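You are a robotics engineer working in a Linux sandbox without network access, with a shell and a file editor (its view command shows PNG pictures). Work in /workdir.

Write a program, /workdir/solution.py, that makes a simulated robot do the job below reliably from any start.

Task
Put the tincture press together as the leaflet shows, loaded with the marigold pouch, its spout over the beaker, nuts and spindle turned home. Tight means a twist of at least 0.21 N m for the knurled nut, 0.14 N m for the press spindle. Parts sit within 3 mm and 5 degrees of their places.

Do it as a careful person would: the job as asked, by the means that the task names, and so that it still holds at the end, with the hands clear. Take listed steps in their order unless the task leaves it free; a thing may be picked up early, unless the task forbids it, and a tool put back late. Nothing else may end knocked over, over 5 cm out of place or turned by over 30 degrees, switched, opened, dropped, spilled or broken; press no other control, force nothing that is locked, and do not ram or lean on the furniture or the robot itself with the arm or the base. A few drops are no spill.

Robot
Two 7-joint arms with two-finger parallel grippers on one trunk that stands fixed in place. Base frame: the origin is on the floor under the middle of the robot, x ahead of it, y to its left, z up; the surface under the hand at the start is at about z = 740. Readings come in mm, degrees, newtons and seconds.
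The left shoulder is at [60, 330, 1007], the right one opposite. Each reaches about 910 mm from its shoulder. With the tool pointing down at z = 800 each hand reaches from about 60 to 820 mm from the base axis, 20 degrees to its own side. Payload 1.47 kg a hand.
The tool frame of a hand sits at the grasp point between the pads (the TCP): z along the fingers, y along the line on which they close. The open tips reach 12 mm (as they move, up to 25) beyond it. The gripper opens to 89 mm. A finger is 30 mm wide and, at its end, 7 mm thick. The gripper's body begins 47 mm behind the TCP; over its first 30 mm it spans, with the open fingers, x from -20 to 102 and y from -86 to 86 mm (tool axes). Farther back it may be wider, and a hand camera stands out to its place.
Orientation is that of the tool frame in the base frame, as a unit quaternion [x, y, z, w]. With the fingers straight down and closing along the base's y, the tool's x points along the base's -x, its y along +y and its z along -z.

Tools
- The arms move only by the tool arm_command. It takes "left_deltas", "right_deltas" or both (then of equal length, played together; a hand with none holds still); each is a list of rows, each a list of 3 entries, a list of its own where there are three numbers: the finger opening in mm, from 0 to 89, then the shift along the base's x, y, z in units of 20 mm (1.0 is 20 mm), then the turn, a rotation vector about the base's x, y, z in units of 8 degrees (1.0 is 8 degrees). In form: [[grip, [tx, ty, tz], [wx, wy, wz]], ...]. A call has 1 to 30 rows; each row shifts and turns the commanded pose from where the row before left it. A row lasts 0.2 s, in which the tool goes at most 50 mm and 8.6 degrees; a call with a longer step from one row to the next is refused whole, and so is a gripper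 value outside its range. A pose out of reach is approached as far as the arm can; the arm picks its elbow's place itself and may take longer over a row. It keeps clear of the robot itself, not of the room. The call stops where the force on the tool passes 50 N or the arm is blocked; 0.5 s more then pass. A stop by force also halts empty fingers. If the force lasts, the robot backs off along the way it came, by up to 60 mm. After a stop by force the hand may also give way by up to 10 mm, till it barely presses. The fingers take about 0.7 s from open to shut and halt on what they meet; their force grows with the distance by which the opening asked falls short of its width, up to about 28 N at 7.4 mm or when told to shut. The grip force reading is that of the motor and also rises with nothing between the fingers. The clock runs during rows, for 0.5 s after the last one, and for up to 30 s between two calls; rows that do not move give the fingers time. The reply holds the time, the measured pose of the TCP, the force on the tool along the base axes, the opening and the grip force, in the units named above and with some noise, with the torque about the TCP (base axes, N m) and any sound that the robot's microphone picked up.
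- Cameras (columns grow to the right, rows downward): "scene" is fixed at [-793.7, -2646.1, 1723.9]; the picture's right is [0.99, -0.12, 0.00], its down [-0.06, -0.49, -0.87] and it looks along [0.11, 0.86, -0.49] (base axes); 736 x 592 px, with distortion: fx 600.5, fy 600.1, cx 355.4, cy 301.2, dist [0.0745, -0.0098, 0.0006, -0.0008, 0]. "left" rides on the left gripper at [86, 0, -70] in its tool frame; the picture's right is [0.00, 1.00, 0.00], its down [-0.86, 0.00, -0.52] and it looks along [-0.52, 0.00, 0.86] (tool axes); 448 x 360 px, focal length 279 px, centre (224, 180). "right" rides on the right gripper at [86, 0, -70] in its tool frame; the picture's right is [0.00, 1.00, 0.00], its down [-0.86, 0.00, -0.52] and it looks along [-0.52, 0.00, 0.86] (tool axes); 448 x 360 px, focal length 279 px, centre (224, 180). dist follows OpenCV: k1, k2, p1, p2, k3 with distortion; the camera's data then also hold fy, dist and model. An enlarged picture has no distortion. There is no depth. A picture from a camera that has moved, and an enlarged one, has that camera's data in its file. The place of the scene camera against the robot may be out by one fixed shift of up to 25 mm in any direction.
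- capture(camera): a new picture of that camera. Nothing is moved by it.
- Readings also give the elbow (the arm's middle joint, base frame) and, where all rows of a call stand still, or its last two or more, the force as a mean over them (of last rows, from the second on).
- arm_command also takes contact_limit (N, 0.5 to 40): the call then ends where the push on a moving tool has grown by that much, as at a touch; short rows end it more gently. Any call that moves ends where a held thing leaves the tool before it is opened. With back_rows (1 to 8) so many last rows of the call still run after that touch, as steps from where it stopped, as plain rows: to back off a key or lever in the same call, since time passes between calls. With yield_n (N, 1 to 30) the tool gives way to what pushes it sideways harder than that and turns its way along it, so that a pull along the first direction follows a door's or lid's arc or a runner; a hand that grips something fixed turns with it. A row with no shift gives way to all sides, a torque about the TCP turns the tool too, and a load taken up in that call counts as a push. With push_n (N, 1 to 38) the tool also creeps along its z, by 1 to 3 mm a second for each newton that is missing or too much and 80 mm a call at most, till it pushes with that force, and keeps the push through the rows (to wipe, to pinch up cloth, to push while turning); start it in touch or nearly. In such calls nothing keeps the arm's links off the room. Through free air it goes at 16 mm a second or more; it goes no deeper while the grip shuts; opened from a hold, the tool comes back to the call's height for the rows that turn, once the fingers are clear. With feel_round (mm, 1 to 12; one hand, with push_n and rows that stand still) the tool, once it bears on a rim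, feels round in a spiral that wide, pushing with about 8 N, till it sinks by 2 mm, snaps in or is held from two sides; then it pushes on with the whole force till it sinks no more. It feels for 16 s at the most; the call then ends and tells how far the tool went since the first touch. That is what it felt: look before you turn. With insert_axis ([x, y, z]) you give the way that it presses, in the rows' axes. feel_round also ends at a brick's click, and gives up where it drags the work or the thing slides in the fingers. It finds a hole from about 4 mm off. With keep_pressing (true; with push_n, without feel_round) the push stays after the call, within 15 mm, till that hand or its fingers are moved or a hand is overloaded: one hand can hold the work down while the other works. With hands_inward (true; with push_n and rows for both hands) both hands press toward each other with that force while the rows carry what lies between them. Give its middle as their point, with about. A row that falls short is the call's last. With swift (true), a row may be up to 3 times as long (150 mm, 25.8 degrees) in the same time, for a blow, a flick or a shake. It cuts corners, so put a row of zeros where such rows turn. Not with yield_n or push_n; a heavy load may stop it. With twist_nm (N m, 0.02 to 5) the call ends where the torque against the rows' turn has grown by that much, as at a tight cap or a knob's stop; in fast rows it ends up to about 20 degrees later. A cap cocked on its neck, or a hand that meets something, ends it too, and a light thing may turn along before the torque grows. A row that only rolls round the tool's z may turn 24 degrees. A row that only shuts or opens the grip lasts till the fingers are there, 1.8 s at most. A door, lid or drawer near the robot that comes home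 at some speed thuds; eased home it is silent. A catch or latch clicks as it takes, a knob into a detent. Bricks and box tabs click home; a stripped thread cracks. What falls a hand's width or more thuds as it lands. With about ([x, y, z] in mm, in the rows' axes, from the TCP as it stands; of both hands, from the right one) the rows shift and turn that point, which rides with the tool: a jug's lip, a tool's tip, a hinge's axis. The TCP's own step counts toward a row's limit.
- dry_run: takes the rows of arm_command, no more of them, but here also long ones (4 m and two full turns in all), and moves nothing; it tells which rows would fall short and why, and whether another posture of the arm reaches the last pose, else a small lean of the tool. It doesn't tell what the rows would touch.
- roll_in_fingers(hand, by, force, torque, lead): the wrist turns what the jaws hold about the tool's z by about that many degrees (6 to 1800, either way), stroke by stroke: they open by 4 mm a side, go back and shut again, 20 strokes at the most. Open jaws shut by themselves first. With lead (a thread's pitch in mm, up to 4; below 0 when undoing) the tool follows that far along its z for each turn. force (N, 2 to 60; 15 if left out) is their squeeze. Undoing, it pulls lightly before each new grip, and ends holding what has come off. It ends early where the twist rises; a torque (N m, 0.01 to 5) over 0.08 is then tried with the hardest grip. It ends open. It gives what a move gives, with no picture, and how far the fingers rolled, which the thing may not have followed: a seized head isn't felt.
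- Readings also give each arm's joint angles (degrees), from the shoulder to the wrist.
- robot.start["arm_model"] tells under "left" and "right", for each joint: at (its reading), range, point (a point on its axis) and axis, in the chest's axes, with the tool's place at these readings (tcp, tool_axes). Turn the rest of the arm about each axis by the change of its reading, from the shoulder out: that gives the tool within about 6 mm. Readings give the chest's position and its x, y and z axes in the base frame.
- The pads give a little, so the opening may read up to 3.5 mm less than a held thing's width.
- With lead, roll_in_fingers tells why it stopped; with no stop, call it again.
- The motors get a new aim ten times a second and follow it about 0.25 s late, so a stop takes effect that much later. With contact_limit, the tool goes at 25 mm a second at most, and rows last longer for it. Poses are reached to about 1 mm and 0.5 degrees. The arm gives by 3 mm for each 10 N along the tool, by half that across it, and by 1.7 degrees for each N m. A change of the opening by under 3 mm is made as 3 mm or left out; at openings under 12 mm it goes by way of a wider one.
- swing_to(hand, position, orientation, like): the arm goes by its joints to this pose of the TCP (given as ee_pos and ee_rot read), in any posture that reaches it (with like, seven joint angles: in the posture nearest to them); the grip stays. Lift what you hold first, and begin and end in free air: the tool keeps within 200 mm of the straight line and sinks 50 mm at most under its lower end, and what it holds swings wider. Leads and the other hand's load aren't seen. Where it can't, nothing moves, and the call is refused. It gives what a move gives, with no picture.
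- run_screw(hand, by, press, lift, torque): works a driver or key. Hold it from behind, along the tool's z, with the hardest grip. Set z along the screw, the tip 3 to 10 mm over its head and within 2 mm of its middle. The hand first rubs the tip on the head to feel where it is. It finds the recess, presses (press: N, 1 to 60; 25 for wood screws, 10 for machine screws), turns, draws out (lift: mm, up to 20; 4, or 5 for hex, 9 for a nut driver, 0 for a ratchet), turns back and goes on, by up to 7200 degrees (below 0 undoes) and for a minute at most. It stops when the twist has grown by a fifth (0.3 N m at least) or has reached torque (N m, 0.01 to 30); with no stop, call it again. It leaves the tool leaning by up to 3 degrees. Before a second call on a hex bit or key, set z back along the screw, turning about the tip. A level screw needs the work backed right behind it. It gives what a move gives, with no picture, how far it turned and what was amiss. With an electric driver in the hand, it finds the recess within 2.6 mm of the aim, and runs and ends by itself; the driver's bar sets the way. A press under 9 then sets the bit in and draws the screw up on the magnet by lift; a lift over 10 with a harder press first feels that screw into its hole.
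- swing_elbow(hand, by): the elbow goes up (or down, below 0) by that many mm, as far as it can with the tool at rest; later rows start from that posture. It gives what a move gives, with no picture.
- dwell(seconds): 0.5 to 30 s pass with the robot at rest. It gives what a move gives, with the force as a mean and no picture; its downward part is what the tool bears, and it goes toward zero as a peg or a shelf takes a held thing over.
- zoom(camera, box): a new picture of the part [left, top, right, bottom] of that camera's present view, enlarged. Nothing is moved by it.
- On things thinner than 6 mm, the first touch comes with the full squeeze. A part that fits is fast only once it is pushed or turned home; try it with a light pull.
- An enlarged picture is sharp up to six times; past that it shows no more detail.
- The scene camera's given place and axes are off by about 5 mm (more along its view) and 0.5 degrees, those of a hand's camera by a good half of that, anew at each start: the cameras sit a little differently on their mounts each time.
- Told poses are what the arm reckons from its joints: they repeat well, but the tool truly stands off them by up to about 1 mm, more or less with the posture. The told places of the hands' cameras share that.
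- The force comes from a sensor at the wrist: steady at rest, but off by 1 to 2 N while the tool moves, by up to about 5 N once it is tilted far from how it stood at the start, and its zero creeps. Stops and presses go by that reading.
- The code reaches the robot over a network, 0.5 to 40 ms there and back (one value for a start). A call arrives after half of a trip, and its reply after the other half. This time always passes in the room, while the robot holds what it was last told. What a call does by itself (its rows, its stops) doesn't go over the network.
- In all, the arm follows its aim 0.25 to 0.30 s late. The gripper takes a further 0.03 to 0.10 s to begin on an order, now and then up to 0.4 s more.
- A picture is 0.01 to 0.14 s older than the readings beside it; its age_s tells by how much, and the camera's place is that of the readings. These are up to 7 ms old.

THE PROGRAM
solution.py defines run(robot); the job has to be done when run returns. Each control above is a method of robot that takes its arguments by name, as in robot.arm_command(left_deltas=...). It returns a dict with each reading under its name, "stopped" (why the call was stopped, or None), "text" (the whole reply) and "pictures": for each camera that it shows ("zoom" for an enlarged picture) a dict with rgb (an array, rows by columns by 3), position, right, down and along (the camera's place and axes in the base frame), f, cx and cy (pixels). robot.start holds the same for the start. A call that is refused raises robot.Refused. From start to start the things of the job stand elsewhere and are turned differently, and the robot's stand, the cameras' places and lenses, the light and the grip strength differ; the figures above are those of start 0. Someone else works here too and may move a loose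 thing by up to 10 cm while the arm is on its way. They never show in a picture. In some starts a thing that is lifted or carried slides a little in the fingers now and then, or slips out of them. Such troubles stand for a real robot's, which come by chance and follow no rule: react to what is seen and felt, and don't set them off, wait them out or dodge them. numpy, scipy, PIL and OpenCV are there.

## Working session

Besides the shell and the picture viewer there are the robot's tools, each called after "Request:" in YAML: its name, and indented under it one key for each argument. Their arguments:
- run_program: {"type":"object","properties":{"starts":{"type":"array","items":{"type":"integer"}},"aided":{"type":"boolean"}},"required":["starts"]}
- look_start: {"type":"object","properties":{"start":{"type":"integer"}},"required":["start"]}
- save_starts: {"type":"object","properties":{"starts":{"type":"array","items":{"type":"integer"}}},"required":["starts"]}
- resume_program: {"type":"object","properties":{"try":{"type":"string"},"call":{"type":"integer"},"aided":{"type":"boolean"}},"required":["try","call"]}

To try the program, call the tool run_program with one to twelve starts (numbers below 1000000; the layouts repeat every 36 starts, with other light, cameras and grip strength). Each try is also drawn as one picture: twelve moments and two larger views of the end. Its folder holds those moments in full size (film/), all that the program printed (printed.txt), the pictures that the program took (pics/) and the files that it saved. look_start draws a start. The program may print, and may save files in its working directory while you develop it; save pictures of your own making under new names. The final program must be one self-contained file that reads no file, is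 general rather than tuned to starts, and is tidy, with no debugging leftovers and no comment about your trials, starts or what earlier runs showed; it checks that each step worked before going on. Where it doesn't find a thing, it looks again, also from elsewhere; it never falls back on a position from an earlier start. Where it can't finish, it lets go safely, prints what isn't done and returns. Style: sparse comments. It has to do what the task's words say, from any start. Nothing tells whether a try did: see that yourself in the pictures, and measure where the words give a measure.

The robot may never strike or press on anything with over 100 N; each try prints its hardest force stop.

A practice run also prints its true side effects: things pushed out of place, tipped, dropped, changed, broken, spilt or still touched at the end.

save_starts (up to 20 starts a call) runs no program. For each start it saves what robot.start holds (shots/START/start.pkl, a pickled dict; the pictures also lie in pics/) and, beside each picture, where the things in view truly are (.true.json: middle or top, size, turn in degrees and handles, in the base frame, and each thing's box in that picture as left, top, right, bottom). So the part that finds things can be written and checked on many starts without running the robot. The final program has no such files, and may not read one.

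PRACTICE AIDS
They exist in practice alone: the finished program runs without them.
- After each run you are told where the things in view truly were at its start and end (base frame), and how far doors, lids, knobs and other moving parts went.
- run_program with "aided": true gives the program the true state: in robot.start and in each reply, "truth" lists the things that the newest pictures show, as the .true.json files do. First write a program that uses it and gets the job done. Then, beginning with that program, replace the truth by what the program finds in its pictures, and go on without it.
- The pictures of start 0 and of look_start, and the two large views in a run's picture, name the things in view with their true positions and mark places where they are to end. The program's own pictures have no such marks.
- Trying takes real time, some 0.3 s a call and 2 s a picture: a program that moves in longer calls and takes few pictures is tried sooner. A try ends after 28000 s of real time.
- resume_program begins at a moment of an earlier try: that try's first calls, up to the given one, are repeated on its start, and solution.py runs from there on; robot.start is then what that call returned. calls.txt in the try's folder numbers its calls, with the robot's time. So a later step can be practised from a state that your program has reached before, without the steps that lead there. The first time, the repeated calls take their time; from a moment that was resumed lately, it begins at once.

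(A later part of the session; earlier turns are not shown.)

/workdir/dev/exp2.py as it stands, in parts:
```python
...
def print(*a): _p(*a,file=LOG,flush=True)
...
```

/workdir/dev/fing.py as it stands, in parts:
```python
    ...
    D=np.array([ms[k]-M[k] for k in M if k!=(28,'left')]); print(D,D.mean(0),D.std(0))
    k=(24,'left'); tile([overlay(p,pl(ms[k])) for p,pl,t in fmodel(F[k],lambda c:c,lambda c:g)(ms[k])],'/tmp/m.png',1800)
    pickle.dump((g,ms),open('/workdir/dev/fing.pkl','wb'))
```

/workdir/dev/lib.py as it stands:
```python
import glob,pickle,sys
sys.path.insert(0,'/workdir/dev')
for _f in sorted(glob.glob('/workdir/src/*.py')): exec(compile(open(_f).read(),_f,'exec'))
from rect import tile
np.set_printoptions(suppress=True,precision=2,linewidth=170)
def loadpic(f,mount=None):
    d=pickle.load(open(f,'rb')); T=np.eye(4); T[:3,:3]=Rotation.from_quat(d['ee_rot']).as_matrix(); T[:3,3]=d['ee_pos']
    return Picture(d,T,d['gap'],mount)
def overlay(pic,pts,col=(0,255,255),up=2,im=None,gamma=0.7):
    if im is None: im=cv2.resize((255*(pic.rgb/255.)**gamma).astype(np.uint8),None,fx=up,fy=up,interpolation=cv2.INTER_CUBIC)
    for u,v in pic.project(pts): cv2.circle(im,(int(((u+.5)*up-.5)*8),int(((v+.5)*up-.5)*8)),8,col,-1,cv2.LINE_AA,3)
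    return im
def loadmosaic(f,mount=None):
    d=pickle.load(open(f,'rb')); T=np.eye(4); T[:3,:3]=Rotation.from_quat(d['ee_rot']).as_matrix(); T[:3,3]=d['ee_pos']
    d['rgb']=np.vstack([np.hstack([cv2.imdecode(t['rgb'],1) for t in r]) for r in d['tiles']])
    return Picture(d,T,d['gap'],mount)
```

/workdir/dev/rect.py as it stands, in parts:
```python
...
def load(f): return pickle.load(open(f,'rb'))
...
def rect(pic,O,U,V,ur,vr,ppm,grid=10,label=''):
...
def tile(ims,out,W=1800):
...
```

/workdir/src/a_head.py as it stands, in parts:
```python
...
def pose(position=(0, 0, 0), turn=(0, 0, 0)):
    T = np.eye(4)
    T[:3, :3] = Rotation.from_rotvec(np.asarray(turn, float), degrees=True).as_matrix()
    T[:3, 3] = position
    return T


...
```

```bash
cd /workdir && cat dev/exp.py dev/exp2.py dev/rect.py && tail -40 solution.py && python dev/lay.py && cat shots/0/pics/000_scene.true.json | head -c 3000
```

```text
def ori(yaw,tilt): return down(yaw+180,-tilt)
class X(B):
    def __init__(s,robot,start=None):
        B.__init__(s,robot)
        s.A={h:Arm(start or robot.start,h) for h in('left','right')}
    def sw(s,h,p,q):
        j,e=s.A[h].ik(np.array(p,float),q.as_matrix(),[0,0,0,110,0,70,0])
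        return s.upd(s.r.swing_to(hand=h,position=list(map(float,p)),orientation=list(map(float,q.as_quat())),like=list(map(float,j))))
    def rows(s,h,rows,tag='',**kw):
        r=s.upd(s.r.arm_command(**{h+'_deltas':[[float(g),[float(x)/20 for x in d],[float(x)/8 for x in w]] for g,d,w in rows]},**kw))
        s.show(h,tag,r); return r
    def show(s,h,tag,r):
        e=(s.rot(h)*R.from_quat([1,0,0,0]).inv()).as_euler("ZYX",degrees=True).round(2).tolist()
        extra=[l for l in r['text'].split('\n') if not l.startswith(('left_','right_','clock','chest','left joints','right joints'))]
        print(tag,r['clock'],r[h+'_ee_pos'],e,'F',r[h+'_contact_force'],'T',r[h+'_wrist_torque'],'g',r[h+'_finger_gap'],r[h+'_grasp_force'],extra)
    def fine(s,h,p,q,n=3):
        for i in range(n):
            d=np.array(p)-s.pos(h); w=(q*s.rot(h).inv()).as_rotvec(degrees=True)
            s.rows(h,[(s.grip[h],d,w)],'fine')
Z=[0,0,0]
def keep(b,h,box,tag):
    if box is None: pic=dict(b.r.capture(camera=h)['pictures'][h])
    else: pic=dict(b.r.zoom(camera=h,box=box)['pictures']['zoom'])
    pic['ee_pos']=b.pos(h); pic['ee_rot']=b.rot(h).as_quat(); pic['joints']=b.st[h+'_joint angles']; pic['hand']=h; pic['gap']=b.st[h+'_finger_gap']
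    pickle.dump(pic,open(f'{tag}.pkl','wb'))
def aim(P,q,dist,v=0):
    a=CAM_A+v*CAM_D; a/=np.linalg.norm(a)
    return np.array(P,float)-q.apply(a)*dist-q.apply(CAM_P)
LOG=open('log.txt','w')
_p=print
def print(*a): _p(*a,file=LOG,flush=True)
def tip(g): return 12+55*np.cos(np.arcsin((35.465-(88.9-g)/2)/55))-42.04
def hd(a): return np.array([np.cos(np.radians(a)),np.sin(np.radians(a))])
AX=np.array([508.,70])
def pick(b,h,xy,ztip,w,yaw,op=None,top=1040):
    op=op or min(89,w+25); q=ori(yaw,0)
    b.sw(h,[*xy,1040],q); b.move(h,[*xy,ztip+tip(w)+30],q,grip=op); b.fine(h,[*xy,ztip+tip(w)],q,2)
    b.rows(h,[(op,Z,Z)]*3,'tare')
    b.grip[h]=0; b.rows(h,[(0,Z,Z)],'close'); b.rows(h,[(0,Z,Z)]*3,'still')
    b.move(h,[*xy,top],q); b.rows(h,[(0,Z,Z)]*3,'lifted'); keep(b,h,None,f'p{b.n}_held'); b.n+=1
def descend(b,h,dz,lim=4,step=2,**kw):
    while dz>0:
        n=int(min(30,np.ceil(dz/step))); r=b.rows(h,[(b.grip[h],[0,0,-step],Z)]*n,'down',contact_limit=lim,**kw); dz-=n*step
        if r['stopped']: break
    b.rows(h,[(b.grip[h],Z,Z)]*3,'still')
def place(b,h,xy,z0,dz,yaw,op,top=1040,step=2):
    q=ori(yaw,0); b.move(h,[*xy,top],q); b.move(h,[*xy,z0],q); b.fine(h,[*xy,z0],q,2); keep(b,h,None,f'p{b.n}_hover'); b.n+=1
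    descend(b,h,dz,step=step); keep(b,h,None,f'p{b.n}_down'); b.n+=1
    if op:
        b.grip[h]=op; b.rows(h,[(op,Z,Z)],'open'); b.move(h,[*xy,1060]); keep(b,h,None,f'p{b.n}_after'); b.n+=1
def park(b,h):
    sg=1 if h=='left' else -1
    b.sw(h,[350,450*sg,1080],ori(20*sg,0))
def truth(b,h,name,xy):
    r=b.r.capture(camera=h); L=[t for t in r.get('truth',[]) if name in t['name']]
    L.sort(key=lambda t:np.hypot(*(np.array(t['centre'][:2])-xy)))
    print('truth',name,[(t['centre'],t['yaw'],t['tilt'],t['foot_top_z']) for t in L]); return L[0] if L else None
def pick(b,h,name,xy,ztip,w,yaw,op=None,top=1040,tilt=0,off=lambda t:0):
    op=op or min(89,w+25); q=ori(yaw,tilt); zt=q.apply([0,0,tip(w)]); xy=np.array(xy,float)
    b.sw(h,[*xy,1040],q); b.move(h,np.r_[xy,ztip+60]-zt,q,grip=op)
    t=truth(b,h,name,xy); xy=np.array(t['centre'][:2])+off(t)
    b.move(h,np.r_[xy,ztip+5]-zt,q); b.fine(h,np.r_[xy,ztip]-zt,q,2)
    b.grip[h]=0; b.rows(h,[(0,Z,Z)],'close'); b.rows(h,[(0,Z,Z)]*3,'still')
    b.move(h,np.r_[xy-zt[:2],top],q); b.rows(h,[(0,Z,Z)]*3,'lifted'); keep(b,h,None,f'p{b.n}_held'); b.n+=1
    truth(b,h,name,xy)
    return -zt[:2]
def place(b,h,xy,z0,dz,yaw,op,top=1040,step=2,tilt=0,w=18):
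    q=ori(yaw,tilt); xy=xy-q.apply([0,0,tip(w)])[:2]; b.move(h,[*xy,top],q); b.move(h,[*xy,z0],q); b.fine(h,[*xy,z0],q,2); keep(b,h,None,f'p{b.n}_hover'); b.n+=1
    descend(b,h,dz,step=step); keep(b,h,None,f'p{b.n}_down'); b.n+=1
    if op:
        b.grip[h]=op; b.rows(h,[(op,Z,Z)],'open'); b.move(h,[*xy,1040]); keep(b,h,None,f'p{b.n}_after'); b.n+=1
import pickle,numpy as np,cv2
def load(f): return pickle.load(open(f,'rb'))
def proj(pic,P):
    d=P-pic['position']; z=d@pic['along']
    return np.stack([pic['cx']+pic['f']*(d@pic['right'])/z,pic['cy']+pic['f']*(d@pic['down'])/z],-1)
def rect(pic,O,U,V,ur,vr,ppm,grid=10,label=''):
    O,U,V=map(lambda a:np.array(a,float),(O,U,V))
    us=np.arange(ur[0],ur[1],1/ppm); vs=np.arange(vr[1],vr[0],-1/ppm)
    P=O+us[None,:,None]*U+vs[:,None,None]*V
    uv=(proj(pic,P)-0.5).astype(np.float32)
    im=cv2.remap(pic['rgb'],uv[...,0],uv[...,1],cv2.INTER_CUBIC)
    ov=im.copy()
    for u in np.arange(np.ceil(ur[0]/grid)*grid,ur[1],grid):
        x=int(round((u-ur[0])*ppm)); cv2.line(ov,(x,0),(x,im.shape[0]),(0,255,255),1); cv2.putText(im,f'{u:g}',(x+1,10),0,0.35,(255,255,0),1)
    for v in np.arange(np.ceil(vr[0]/grid)*grid,vr[1],grid):
        y=int(round((vr[1]-v)*ppm)); cv2.line(ov,(0,y),(im.shape[1],y),(0,255,255),1); cv2.putText(im,f'{v:g}',(1,y-1),0,0.35,(255,255,0),1)
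    im=cv2.addWeighted(im,0.75,ov,0.25,0)
    cv2.putText(im,label,(30,im.shape[0]-5),0,0.5,(255,255,255),1)
    return im
def tile(ims,out,W=1800):
    rows=[[]];w=0
    for im in ims:
        if w+im.shape[1]>W: rows.append([]); w=0
        rows[-1].append(im); w+=im.shape[1]+4
    H=sum(max(i.shape[0] for i in r)+4 for r in rows)
    C=np.zeros((H,W,3),np.uint8); y=0
    for r in rows:
        x=0
        for im in r: C[y:y+im.shape[0],x:x+im.shape[1]]=im; x+=im.shape[1]+4
        y+=max(i.shape[0] for i in r)+4
    cv2.imwrite(out,C[...,::-1])
    L.sort(key=lambda t:np.hypot(*(np.array(t['centre'][:2])-xy)))
    print('truth',name,[(t['centre'],t['yaw'],t['tilt'],t['foot_top_z']) for t in L]); return L[0] if L else None
def pick(b,h,name,xy,ztip,w,yaw,op=None,top=1040,tilt=0,off=lambda t:0):
    op=op or min(89,w+25); q=ori(yaw,tilt); zt=q.apply([0,0,tip(w)]); xy=np.array(xy,float)
    b.sw(h,[*xy,1040],q); b.move(h,np.r_[xy,ztip+60]-zt,q,grip=op)
    t=truth(b,h,name,xy); xy=np.array(t['centre'][:2])+off(t)
    b.move(h,np.r_[xy,ztip+5]-zt,q); b.fine(h,np.r_[xy,ztip]-zt,q,2)
    b.grip[h]=0; b.rows(h,[(0,Z,Z)],'close'); b.rows(h,[(0,Z,Z)]*3,'still')
    b.move(h,np.r_[xy-zt[:2],top],q); b.rows(h,[(0,Z,Z)]*3,'lifted'); keep(b,h,None,f'p{b.n}_held'); b.n+=1
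    truth(b,h,name,xy)
    return -zt[:2]
def place(b,h,xy,z0,dz,yaw,op,top=1040,step=2,tilt=0,w=18):
    q=ori(yaw,tilt); xy=xy-q.apply([0,0,tip(w)])[:2]; b.move(h,[*xy,top],q); b.move(h,[*xy,z0],q); b.fine(h,[*xy,z0],q,2); keep(b,h,None,f'p{b.n}_hover'); b.n+=1
    descend(b,h,dz,step=step); keep(b,h,None,f'p{b.n}_down'); b.n+=1
    if op:
        b.grip[h]=op; b.rows(h,[(op,Z,Z)],'open'); b.move(h,[*xy,1040]); keep(b,h,None,f'p{b.n}_after'); b.n+=1
import time,cv2
def mosaic(b,h,tag):
    tiles=[[b.r.zoom(camera=h,box=[i*448/3,j*120,(i+1)*448/3,(j+1)*120])['pictures']['zoom'] for i in range(3)] for j in range(3)]
    pic=dict(tiles[0][0]); print([(t['f'],t['cx'],t['cy'],t['rgb'].shape) for r in tiles for t in r])
    pic['tiles']=[[dict(t,rgb=cv2.imencode('.png',t['rgb'])[1]) for t in r] for r in tiles]; pic['rgb']=None
    pic['ee_pos']=b.pos(h); pic['ee_rot']=b.rot(h).as_quat(); pic['joints']=b.st[h+'_joint angles']; pic['hand']=h; pic['gap']=b.st[h+'_finger_gap']
    pickle.dump(pic,open(f'{tag}.pkl','wb'))
def run(robot):
    t0=time.time(); print(t0)
    b=X(robot)
    for h,sg in (('left',1),('right',-1)):
        b.move(h,[*b.pos(h)[:2],1130]); q=ori(0,31)
        b.upd(robot.swing_to(hand=h,position=[392,290*sg,1130],orientation=list(q.as_quat()),like=[8,-30,0,110,0,50,0])); print(b.st[h+'_joint angles'],b.st['clock'])
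    for h,sg in (('left',1),('right',-1)):
        mosaic(b,h,h+'_s0')
        b.move(h,[662,290*sg,1130],q); b.rows(h,[(89,Z,Z)]); mosaic(b,h,h+'_s1'); print(b.st[h+'_joint angles'],b.st['clock'])
        b.move(h,[480,330*sg,1130],ori(0,31))
        for g in (89,45,15):
            b.rows(h,[(g,Z,Z)])
            if g==89:
                keep(b,h,[0,206,192,360],f'{h}_f{g}a'); keep(b,h,[256,206,448,360],f'{h}_f{g}b')
            else: keep(b,h,[114,183,334,360],f'{h}_f{g}')
        b.rows(h,[(89,Z,Z)])
    print(time.time()-t0)
 0 ax [550. -80.] beak(364,-181) pan(467,150) drain(678,-17) bask(716,262) pouc(698,383) press(621,145) cros(448,-281) hand(456,-390) nut(368,-119) nut(713,-344) base(526,-80) 
 1 ax [550. -30.] beak(348,-122) pan(431,224) drain(575,252) bask(714,319) pouc(531,372) press(625,135) cros(652,-461) hand(469,-267) nut(633,-272) nut(404,-20) base(526,-30) 
 2 ax [700. -30.] beak(502,-93) pan(574,269) drain(843,-86) bask(522,42) pouc(769,346) press(779,201) cros(836,-251) hand(631,-268) nut(760,-401) nut(473,-231) 
 3 ax [650. -30.] beak(606,-188) pan(584,227) drain(713,330) bask(729,165) pouc(798,357) press(453,45) cros(779,-230) hand(829,-400) nut(549,-210) nut(429,-226) base(626,-30) 
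 4 ax [500.  70.] beak(607,14) pan(372,417) drain(649,544) bask(381,225) pouc(537,264) press(326,-75) cros(374,-218) hand(640,-113) nut(305,92) nut(558,-62) base(476,70) 
 5 ax [600.  70.] beak(541,-113) pan(487,325) drain(731,176) bask(524,512) pouc(631,310) press(412,116) cros(558,-356) hand(515,-255) nut(682,-99) nut(443,-90) base(576,70) 
 6 ax [550. -30.] beak(369,-271) pan(392,190) drain(661,109) bask(756,264) pouc(590,192) press(327,33) cros(655,-320) hand(424,-400) nut(358,-155) nut(537,-214) base(526,-30) 
 7 ax [700. -30.] beak(485,33) pan(560,304) drain(495,107) bask(718,136) pouc(757,328) press(813,211) cros(634,-267) hand(732,-472) nut(793,-114) nut(475,-176) 
 8 ax [650. 120.] beak(620,-76) pan(682,520) drain(667,274) bask(671,367) pouc(465,444) press(540,269) cros(746,-281) hand(504,-128) nut(480,17) nut(490,160) base(626,120) 
 9 ax [650.  70.] beak(515,-236) pan(508,398) drain(741,252) bask(676,475) pouc(646,231) press(492,197) cros(592,-227) hand(773,-159) nut(532,-372) nut(517,-168) base(626,70) 
10 ax [700.  20.] beak(674,-144) pan(607,313) drain(672,186) bask(717,464) pouc(824,184) press(500,46) cros(849,-253) hand(572,-239) nut(549,148) nut(467,-236) base(676,20) 
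11 ax [650. -80.] beak(755,-285) pan(518,147) drain(486,18) bask(782,345) pouc(675,164) press(767,-127) cros(615,-392) hand(489,-352) nut(459,-226) nut(878,-250) base(626,-80) 
12 ax [500.  70.] beak(411,218) pan(361,404) drain(566,289) bask(621,112) pouc(527,411) press(342,-56) cros(444,-235) hand(317,-167) nut(432,-91) nut(598,-5) base(476,70) leaf(807,26) -88.0[420.0, 193.0, 265.0]
13 ax [600.  20.] beak(697,188) pan(394,268) drain(602,337) bask(594,215) pouc(540,448) press(403,-13) cros(512,-213) hand(405,-222) nut(610,-352) nut(691,-122) base(576,20) jar(941,-407) 
14 ax [600. -30.] beak(575,-248) pan(464,257) drain(747,45) bask(586,404) pouc(681,273) press(395,-85) cros(757,-233) hand(451,-396) nut(492,-280) nut(571,-369) base(576,-30) 
15 ax [500.  70.] beak(333,7) pan(399,333) drain(623,117) bask(615,230) pouc(598,450) press(312,129) cros(619,-36) hand(657,-280) nut(475,-142) nut(388,-170) base(476,70) 
16 ax [650.  70.] beak(440,-84) pan(496,313) drain(673,245) bask(765,483) pouc(680,394) press(429,88) cros(647,-62) hand(482,-347) nut(486,-250) nut(500,-120) base(626,70) 
17 ax [600.  20.] beak(439,-204) pan(538,286) drain(712,-24) bask(345,233) pouc(729,103) press(423,51) cros(543,-227) hand(438,-390) nut(370,-85) nut(766,-248) base(576,20) 
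18 ax [650.  20.] beak(551,233) pan(541,395) drain(764,260) bask(757,169) pouc(740,381) press(487,133) cros(697,-433) hand(461,-365) nut(818,-166) nut(445,-209) base(626,20) 
19 ax [550.  20.] beak(386,-52) pan(425,280) drain(594,228) bask(666,16) pouc(520,465) press(354,36) cros(458,-148) hand(469,-290) nut(669,-191) nut(411,-382) base(526,20) leaf(828,78) -89.0[420.0, 193.0, 265.0]
20 ax [550. -80.] beak(669,33) pan(421,143) drain(705,251) bask(616,124) pouc(498,284) press(676,-39) cros(422,-278) hand(457,-503) nut(346,-66) nut(688,-250) base(526,-80) leaf(863,-43) -90.0[420.0, 193.0, 265.0]
21 ax [550.  70.] beak(697,-80) pan(390,359) drain(558,266) bask(669,134) pouc(636,361) press(351,-53) cros(734,-236) hand(510,-313) nut(471,224) nut(488,-139) base(526,70) 
22 ax [650. 120.] beak(578,-98) pan(520,454) drain(764,138) bask(550,281) pouc(732,300) press(442,-125) cros(763,-156) hand(591,-246) nut(501,160) nut(457,101) base(626,120) 
23 ax [700.  20.] beak(552,80) pan(557,309) drain(818,-88) bask(749,223) pouc(739,462) press(766,348) cros(649,-243) hand(480,-226) nut(517,-121) nut(507,-70) base(676,20) 
24 ax [450.  20.] beak(567,-111) pan(309,275) drain(267,101) bask(530,218) pouc(489,360) press(265,-35) cros(384,-309) hand(271,-283) nut(574,17) nut(301,-199) base(426,20) leaf(731,79) -84.0[420.0, 193.0, 265.0]
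25 ax [700.  20.] beak(541,-57) pan(524,303) drain(717,265) bask(815,194) pouc(637,318) press(539,104) cros(621,-316) hand(770,-386) nut(528,-154) nut(519,-316) base(676,20) 
26 ax [550. -80.] beak(347,-225) pan(396,139) drain(727,172) bask(551,207) pouc(398,275) press(610,76) cros(482,-341) hand(343,-354) nut(336,-57) nut(483,-511) base(526,-80) leaf(804,-146) -82.0[420.0, 193.0, 265.0]
27 ax [600. -30.] beak(693,-261) pan(506,237) drain(742,38) bask(649,204) pouc(761,324) press(741,-85) cros(481,-358) hand(738,-355) nut(455,-4) nut(553,-182) base(576,-30) 
28 ax [450.  20.] beak(574,32) pan(337,254) drain(481,218) bask(576,263) pouc(468,382) press(283,85) cros(326,-196) hand(570,-267) nut(264,-280) nut(278,-23) base(426,20) 
29 ax [600. 120.] beak(397,6) pan(488,350) drain(407,86) pouc(678,381) press(726,83) cros(466,-60) hand(544,-289) nut(532,-11) nut(765,-168) base(576,120) 
30 ax [650.  70.] beak(450,69) pan(563,349) drain(742,240) bask(748,338) pouc(835,386) press(462,-115) cros(737,-316) hand(518,-222) nut(477,8) nut(641,-95) base(626,70) 
31 ax [700. -80.] beak(515,-122) pan(600,133) drain(747,205) bask(758,71) pouc(530,335) press(479,12) cros(757,-497) hand(577,-507) nut(625,-306) nut(862,-293) base(676,-80) 
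32 ax [600. 120.] beak(459,-46) pan(491,576) drain(407,263) bask(721,334) pouc(727,203) press(537,427) cros(550,-135) hand(420,-220) nut(526,-323) nut(672,-301) base(576,120) 
33 ax [600. 120.] beak(383,103) pan(519,420) drain(718,246) bask(722,382) pouc(700,525) press(398,249) cros(646,-12) hand(487,-112) nut(450,172) nut(453,85) base(576,120) 
34 ax [700. 120.] beak(545,211) pan(589,430) drain(714,303) bask(726,481) pouc(854,348) press(528,-12) cros(571,-201) hand(552,-338) nut(684,-257) nut(541,292) base(676,120) 
35 ax [650. -80.] beak(434,-73) pan(525,142) drain(662,155) bask(668,282) pouc(774,340) press(469,-156) cros(752,-212) hand(744,-488) nut(739,-338) nut(544,-296) base(626,-80) 
small beaker 36 [ 333. -285. -217. -306.  368.  306. -170.] [755. 233. 147. 213. 928. 821. 170.] 696.0
juice pan 36 [ 309.  133. -206.  213.  255.  577. -176.] [ 682.  576.   32.  456.  650. 1053.  179.] 650.0
drain plate 36 [ 267.  -88. -205. -108.  309.  478. -165.] [ 843.  544.  177.  474.  887. 1054.  169.] 820.0
press basket 35 [ 345.   16. -255.   -4.  301.  593. -173.] [ 815.  512.  206.  444.  767. 1076.  176.] 767.0
marigold pouch 36 [ 398.  103. -185.   83.  342.  693. -175.] [ 854.  525.  185.  463.  794. 1068.  161.] 794.0
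pressing plate 36 [ 265. -156. -223. -245.  322.  359. -172.] [813. 427. 141. 328. 842. 979. 156.] 762.0
spacer tube 72 [ 488. -310.   38. -230.  646.  445.  -90.] [ 738.  -55.   38. -175.  932.  732.  -90.] 732.0
crossbar 36 [ 326. -497. -134. -453.  563.  298. -176.] [ 849.  -12.  184. -106. 1082.  793.  180.] 793.0
handwheel 36 [ 271. -507. -220. -458.  560.  216. -164.] [ 829. -112.  179. -183. 1066.  772.  157.] 772.0
knurled nut 72 [ 264. -511. -233. -443.  342.  210. -175.] [ 878.  292.  228.  172. 1016.  822.  177.] 822.0
press spindle 36 [ 488. -380.   38. -300.  736.  431.  -90.] [ 738. -180.   38. -300.  982.  694.  -90.] 694.0
press base 34 [426. -80. -24.   0. 480. 506. -90.] [676. 120. -24.   0. 740. 763. -90.] 690.0
leaflet 5 [ 731. -146.  254.  -66.  716.  766.  -90.] [863.  79. 313.  59. 885. 870. -82.] 853.0
yarrow jar 1 [ 941. -407.  341. -427. 1149.  884.  -82.] [ 941. -407.  341. -427. 1149.  884.  -82.] 884.0
{"time_s": 0.0, "things": [{"name": "small beaker", "centre": [364.0, -181.0, 759.0], "size": [42.0, 42.0, 38.0], "yaw": 38.0, "tilt": 0, "foot_top_z": [740.0, 778.0], "box": [545, 193, 557, 205]}, {"name": "juice pan", "centre": [467.0, 150.0, 750.0], "size": [168.0, 125.0, 20.0], "yaw": 100.0, "tilt": 0, "foot_top_z": [740.0, 760.0], "box": [532, 172, 557, 185]}, {"name": "drain plate", "centre": [678.0, -17.0, 746.0], "size": [52.0, 52.0, 12.0], "yaw": -45.0, "tilt": 0, "foot_top_z": [740.0, 752.0], "box": [595, 184, 608, 190]}, {"name": "press basket", "centre": [716.0, 262.0, 771.0], "size": [58.0, 58.0, 62.0], "yaw": 30.0, "tilt": 0, "foot_top_z": [740.0, 802.0], "box": [577, 156, 592, 171]}, {"name": "marigold pouch", "centre": [698.0, 383.0, 761.0], "size": [50.0, 48.0, 42.0], "yaw": 99.0, "tilt": 0, "foot_top_z": [740.0, 782.0], "box":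 [566, 154, 576, 164]}, {"name": "pressing plate", "centre": [621.0, 145.0, 752.0], "size": [52.0, 52.0, 24.0], "yaw": -169.0, "tilt": 0, "foot_top_z": [740.0, 764.0], "box": [570, 172, 581, 179]}, {"name": "spacer tube", "centre": [588.0, -255.0, 804.0], "size": [18.0, 18.0, 112.0], "yaw": -90.0, "tilt": 0, "foot_top_z": [748.0, 860.0], "box": [605, 180, 616, 206]}, {"name": "spacer tube", "centre": [588.0, -310.0, 804.0], "size": [18.0, 18.0, 112.0], "yaw": -90.0, "tilt": 0, "foot_top_z": [748.0, 860.0], "box": [612, 184, 622, 210]}, {"name": "crossbar", "centre": [448.0, -281.0, 752.0], "size": [176.0, 28.0, 24.0], "yaw": -161.0, "tilt": 0, "foot_top_z": [740.0, 764.0], "box": [560, 203, 598, 215]}, {"name": "handwheel", "centre": [456.0, -390.0, 750.0], "size": [78.0, 78.0, 20.0], "yaw": 27.0, "tilt": 0, "foot_top_z": [740.0, 760.0], "box": [582, 214, 602, 224]}, {"name": "knurled nut", "centre": [368.0, -119.0, 748.0], "size": [28.0, 28.0, 16.0], "yaw": 78.0, "tilt": 0, "foot_top_z": [740.0, 756.0]}, {"name": "knurled nut", "centre": [713.0, -344.0, 748.0], "size": [28.0, 28.0, 16.0], "yaw": -61.0, "tilt": 0, "foot_top_z": [740.0, 756.0], "box": [642, 208, 651, 213]}, {"name": "press spindle", "centre": [588.0, -380.0, 802.0], "size": [28.0, 28.0, 116.0], "yaw": -90.0, "tilt": 0, "foot_top_z": [744.0, 860.0], "box": [622, 190, 631, 209]}, {"name": "press base", "centre": [526.0, -80.0, 846.0], "size": [196.0, 164.0, 211.0], "yaw": -90.0, "tilt": 0, "foot_top_z": [740.0, 951.0], "box": [556, 149, 603, 201]}]}
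```

View /workdir/start0/pics/000_scene.png

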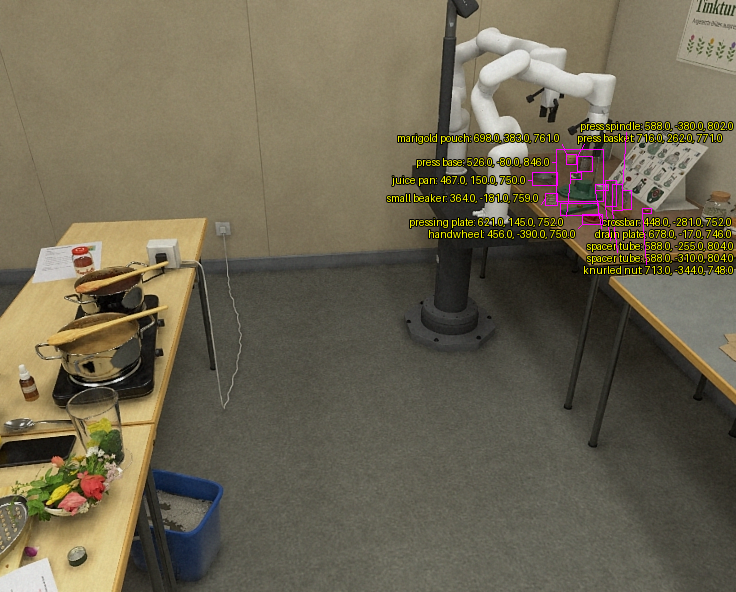

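```bash
cd /workdir && ls runs runs/021_start0 runs/017_start4 | head -120; cat > /tmp/v.py <<'E'
import sys; sys.path.insert(0,'/workdir/dev')
from lib import *
ims=[cv2.resize(loadmosaic(f'/workdir/runs/021_start0/{h}_{s}.pkl').rgb,None,fx=.66,fy=.66,interpolation=cv2.INTER_AREA) for s in('s1','s0') for h in('left','right')]
tile(ims,'/tmp/m.png',1800)
import glob
fs=sorted(glob.glob('/workdir/runs/017_start4/p*.pkl'),key=lambda f:int(f.split('/p')[-1].split('_')[0]))
ims=[]
for f in fs:
    if 'hover' in f:
        p=loadpic(f); im=p.rgb.copy(); cv2.putText(im,f.split('/')[-1],(5,15),0,.5,(255,255,0)); ims.append(im)
tile(ims,'/tmp/m2.png',1820)
E
python /tmp/v.py
```

```text
runs:
002_start1
005_start0
006_start0
007_start0
008_start0
009_start0
010_start0
011_start0
012_start0
013_start15
013_start24
013_start28
013_start4
014_start4
015_start4
016_start4
017_start4
018_start4
019_start4
020_start4
021_start0
021_start1
021_start2
021_start3
021_start4
021_start5

runs/017_start4:
calls.txt
film
film.png
log.txt
p0_held.pkl
p10_down.pkl
p11_after.pkl
p12_held.pkl
p13_hover.pkl
p14_down.pkl
p15_after.pkl
p16_held.pkl
p17_hover.pkl
p18_down.pkl
p19_after.pkl
p1_hover.pkl
p20_held.pkl
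p21_hover.pkl
p22_down.pkl
p23_after.pkl
p24_held.pkl
p25_hover.pkl
p26_down.pkl
p27_after.pkl
p28_held.pkl
p29_hover.pkl
p2_down.pkl
p30_down.pkl
p31_after.pkl
p32_held.pkl
p33_hover.pkl
p34_down.pkl
p35_after.pkl
p36_held.pkl
p37_hover.pkl
p38_down.pkl
p3_after.pkl
p4_held.pkl
p5_hover.pkl
p6_down.pkl
p7_after.pkl
p8_held.pkl
p9_hover.pkl
pics
printed.txt
solution.py

runs/021_start0:
calls.txt
film
film.png
left_f15.pkl
left_f45.pkl
left_f89a.pkl
left_f89b.pkl
left_s0.pkl
left_s1.pkl
log.txt
pics
printed.txt
right_f15.pkl
right_f45.pkl
right_f89a.pkl
right_f89b.pkl
right_s0.pkl
right_s1.pkl
solution.py
```

View /tmp/m.png

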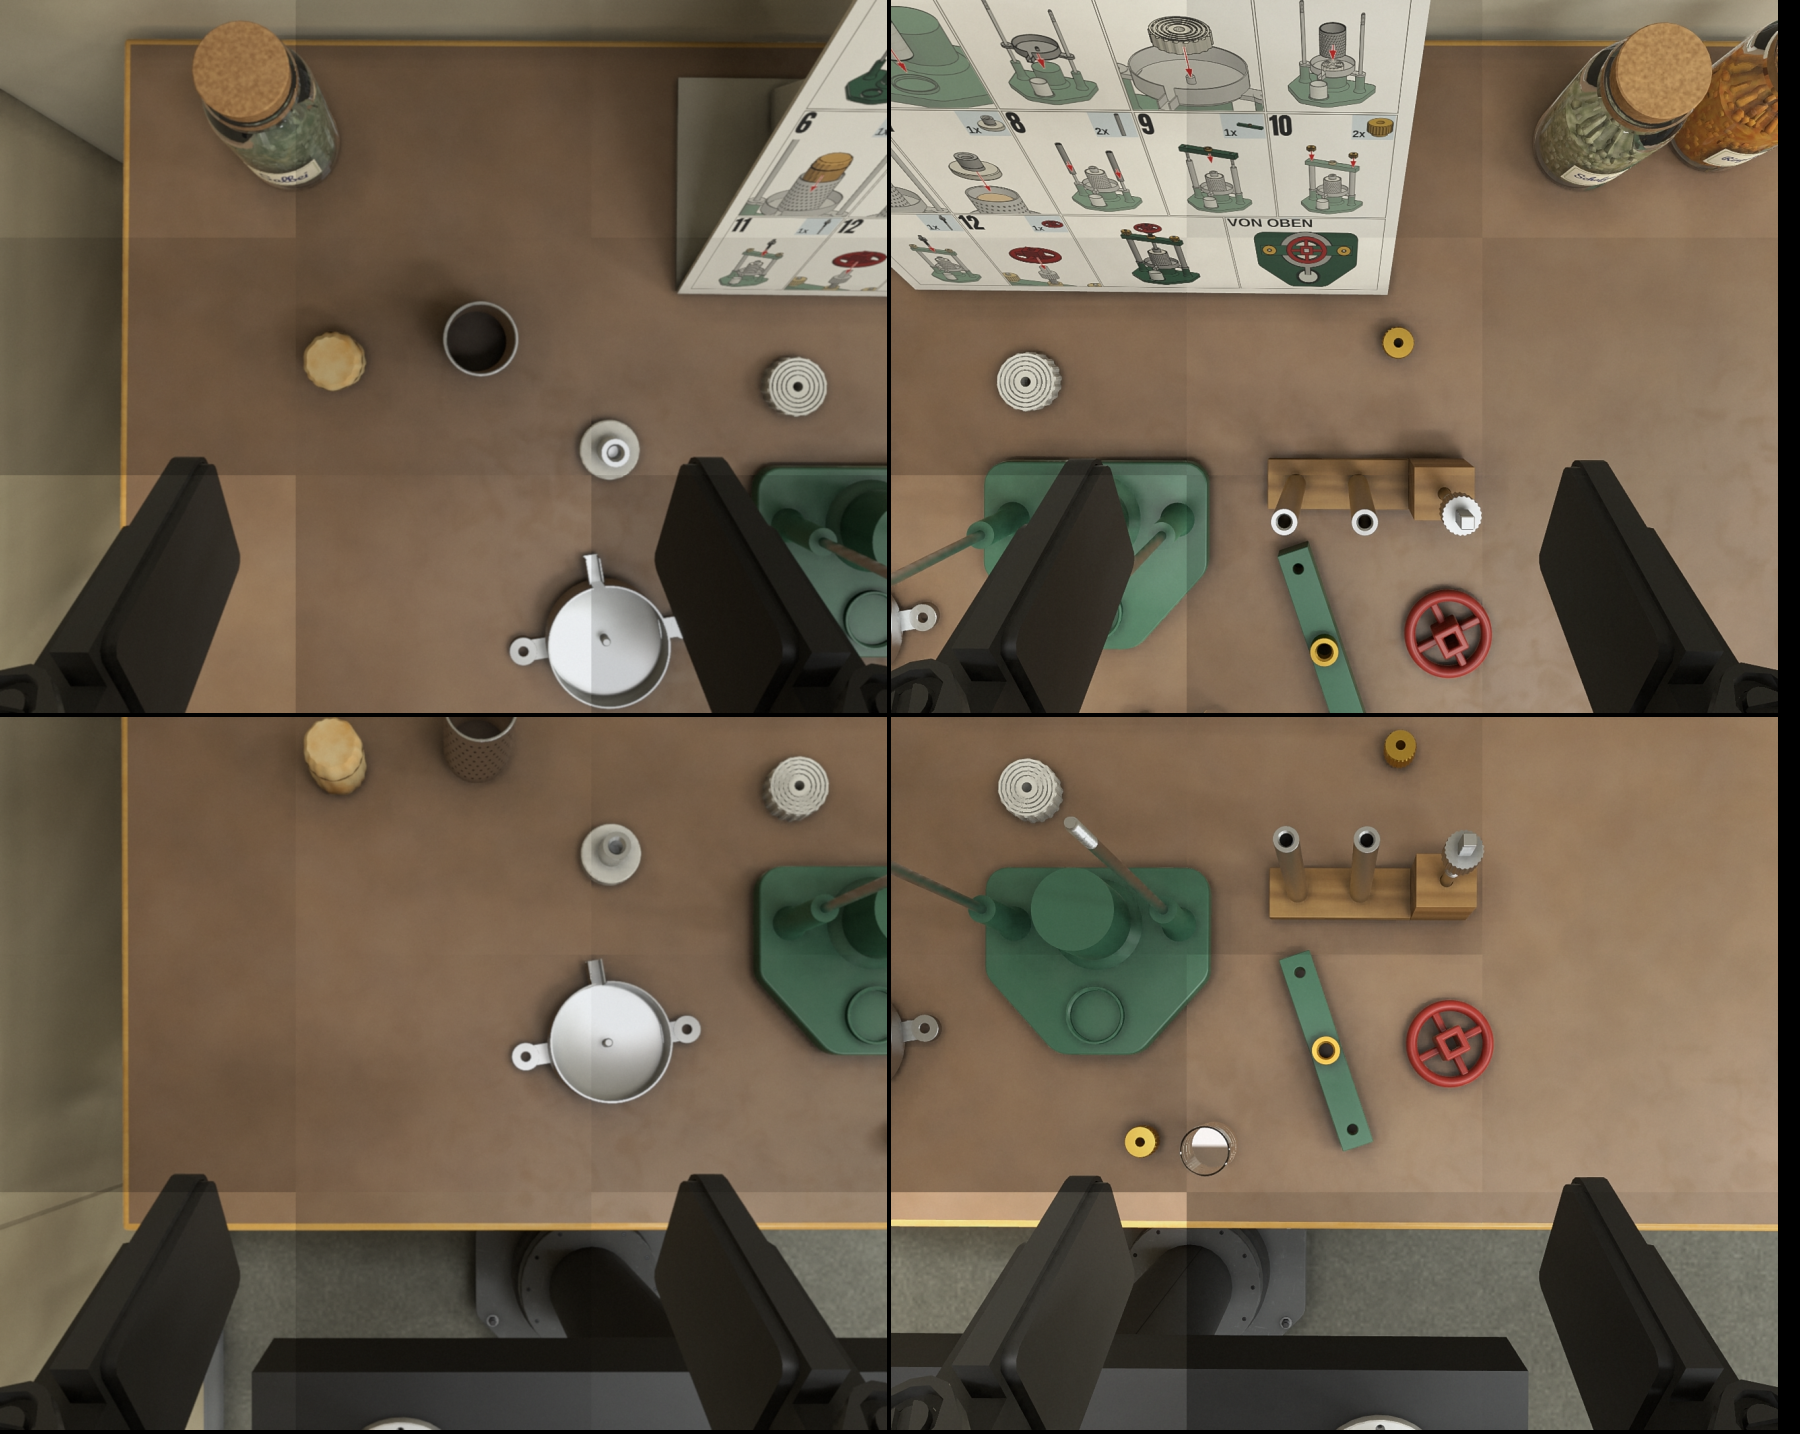

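View /tmp/m2.png

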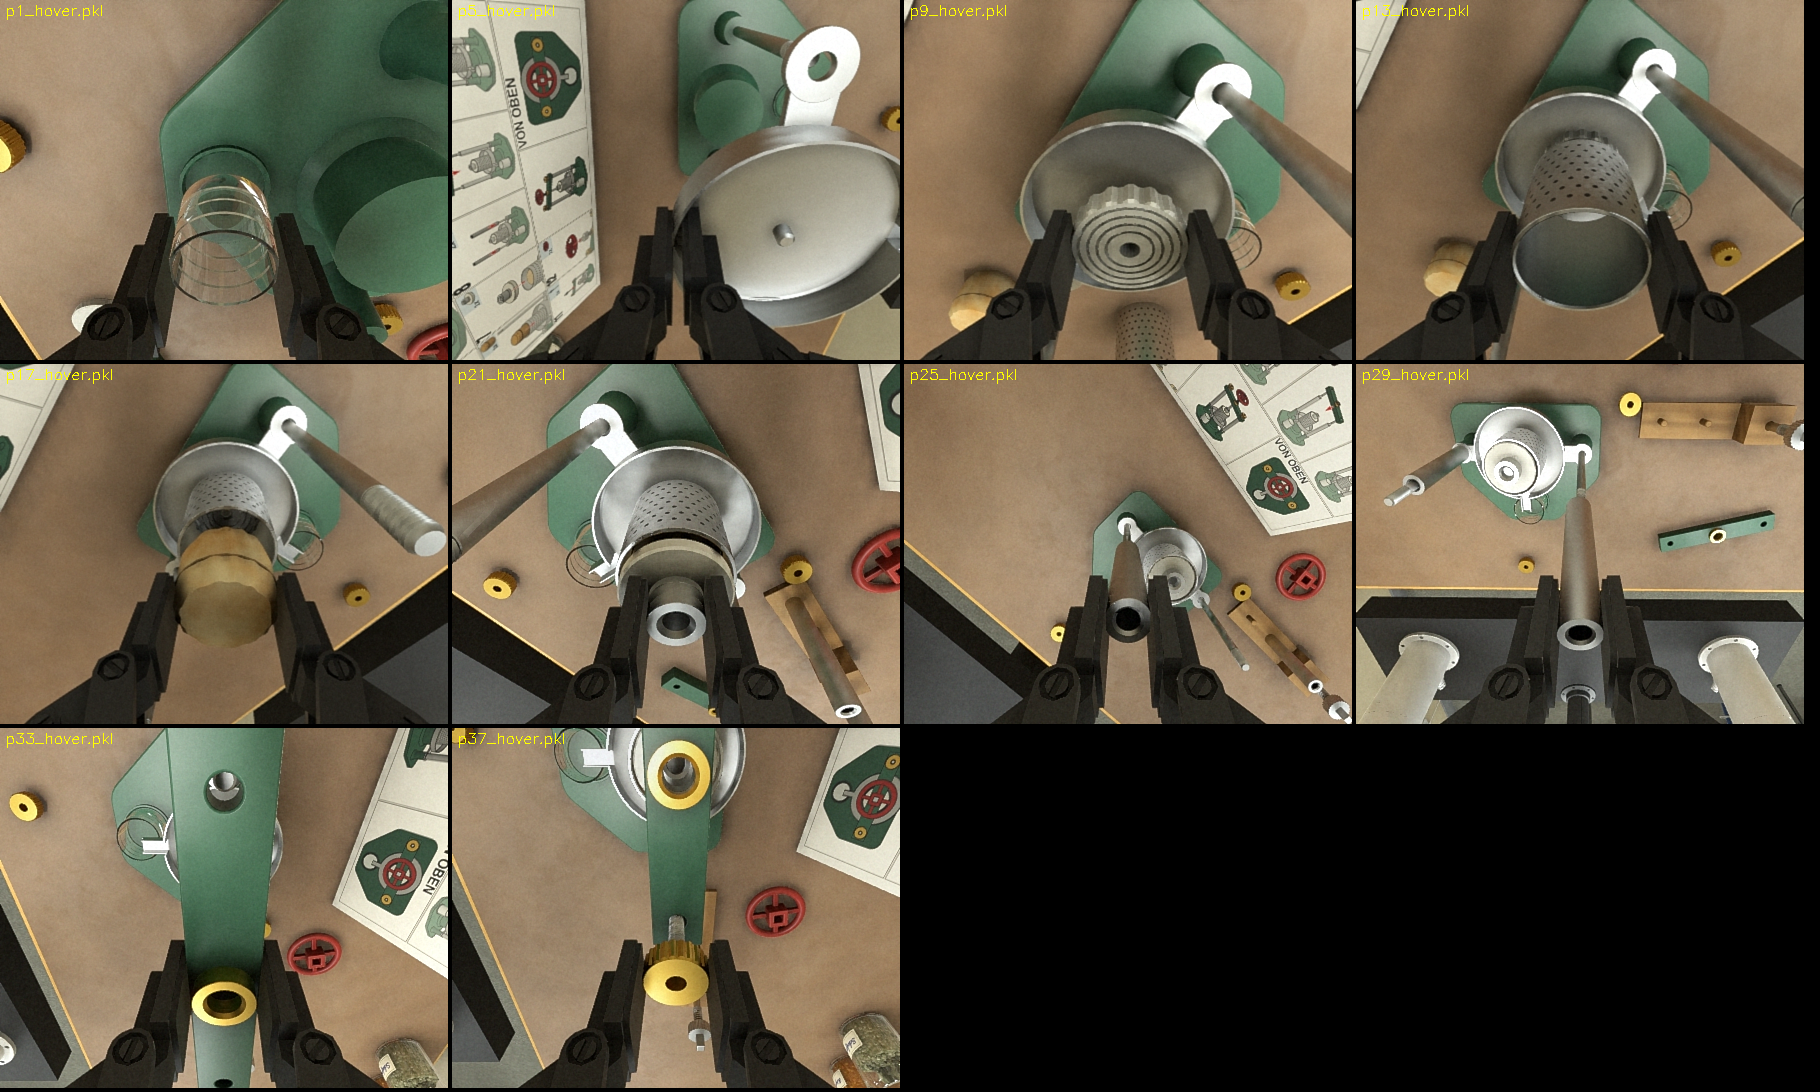

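```bash
cd /workdir
ls runs/009_start0 runs/013_start4 | head -80; cat runs/0*/log.txt | grep -o "\[['\"].*" | sed 's/[0-9.]\+/N/g' | sort | uniq -c | sort -rn | head -12 | cut -c1-420
cat > /tmp/v.py <<'E'
import sys; sys.path.insert(0,'/workdir/dev')
from lib import *
from rect import rect
g,ms=pickle.load(open('/workdir/dev/joint.pkl','rb'))
import glob
ims=[]
for f in sorted(glob.glob('/workdir/runs/013_start4/left_v*.pkl'))[:3]:
    m=ms[4,'left']; p=loadpic(f,pose(m[:3],m[3:]))
    d=dict(rgb=p.rgb,f=p.f,cx=p.centre[0]+.5,cy=p.centre[1]+.5,right=p.camera[:3,0],down=p.camera[:3,1],along=p.camera[:3,2],position=p.eye)
    print(f,p.eye-[508,70,740],p.f)
    ims.append(rect(d,[508,70,754],[0,-1,0],[1,0,0],(-110,110),(-125,65),2.7,grid=20))
tile(ims,'/tmp/m.png',1800)
E
python /tmp/v.py
```

```text
runs/009_start0:
bar_o.pkl
bar_t.pkl
base_o.pkl
base_t.pkl
basket_o.pkl
basket_t.pkl
beaker_o.pkl
beaker_t.pkl
calls.txt
drain_t.pkl
film
film.png
nut_o.pkl
nut_t.pkl
pan_o.pkl
pan_t.pkl
pics
pouch_o.pkl
pouch_t.pkl
pp_o.pkl
pp_t.pkl
printed.txt
rod_o.pkl
solution.py
spindle_o.pkl
spindle_t.pkl
tube_t.pkl
tubes_o.pkl
wheel_o.pkl
wheel_t.pkl

runs/013_start4:
calls.txt
film
film.png
left_f15.pkl
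left_f50.pkl
left_f89a.pkl
left_f89b.pkl
left_v0.pkl
left_v1.pkl
left_v2.pkl
left_v3.pkl
left_v4.pkl
left_v5.pkl
left_v6.pkl
left_v7.pkl
pics
printed.txt
right_f15.pkl
right_f50.pkl
right_f89a.pkl
right_f89b.pkl
right_v0.pkl
right_v1.pkl
right_v2.pkl
right_v3.pkl
right_v4.pkl
right_v5.pkl
right_v6.pkl
right_v7.pkl
solution.py
     25 ['stops so far: N, the hardest at N N']
     12 ["stopped in row N (right hand): the force on the tool changed by as much as was asked; the commanded pose now lies on the row's line, as far along as the tool got"]
      8 ["stopped in row N (left hand): the force on the tool changed by as much as was asked; the commanded pose now lies on the row's line, as far along as the tool got"]
      4 ['fingers rolled: N', 'strokes: N']
      3 ['stops so far: N, the hardest at N N', "stopped in row N (left hand): the force on the tool changed by as much as was asked; the commanded pose now lies on the row's line, as far along as the tool got"]
      2 ['right hand out of reach, approached as far as the arm can: row N (row N: the arm is stretched; short by N mm and N degrees)']
      1 ['stops so far: N, the hardest at N N', 'stopped in row N (left hand): the force on the tool passed its limit at N N (the readings are from after the stop); the commanded pose is now the measured one']
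      1 ['stopped in row N (right hand): the torque grew by the amount asked; the commanded pose is now the measured one'] RTN
      1 ['stopped in row N (right hand): the torque grew by the amount asked; the commanded pose is now the measured one']
      1 ['fingers rolled: N', 'strokes: N', 'stopped: the twist at the wrist rose to the torque asked for']
      1 ["stopped in row N (right hand): the force on the tool changed by as much as was asked; the commanded pose now lies on the row's line, as far along as the tool got"] RTN
/workdir/runs/013_start4/left_v0.pkl [-43.49  13.28 394.49] 446.5
/workdir/runs/013_start4/left_v1.pkl [ 34.04  31.08 400.37] 446.5
/workdir/runs/013_start4/left_v2.pkl [-20.17 -62.12 400.47] 446.5
```

View /tmp/m.png

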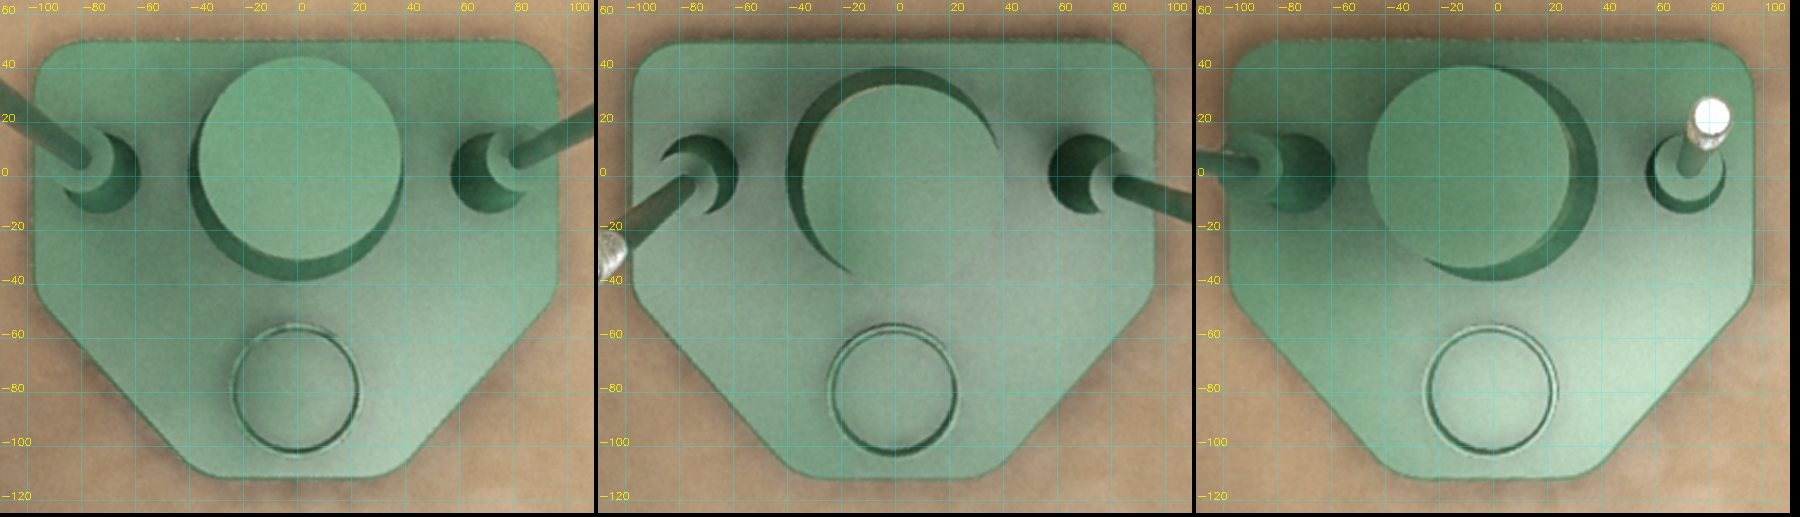

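```bash
cd /workdir && cat > /tmp/v.py <<'E'
import sys; sys.path.insert(0,'/workdir/dev')
from lib import *
ims=[]
for n in 'pan_t pan_o wheel_t wheel_o tubes_o spindle_o spindle_t beaker_o beaker_t pouch_o pp_o nut_o'.split():
    p=loadpic(f'/workdir/runs/009_start0/{n}.pkl'); im=p.rgb.copy(); cv2.putText(im,n,(5,15),0,.5,(255,255,0)); ims.append(im)
tile(ims,'/tmp/m.png',1820)
E
python /tmp/v.py
```

```text
(no output)
```

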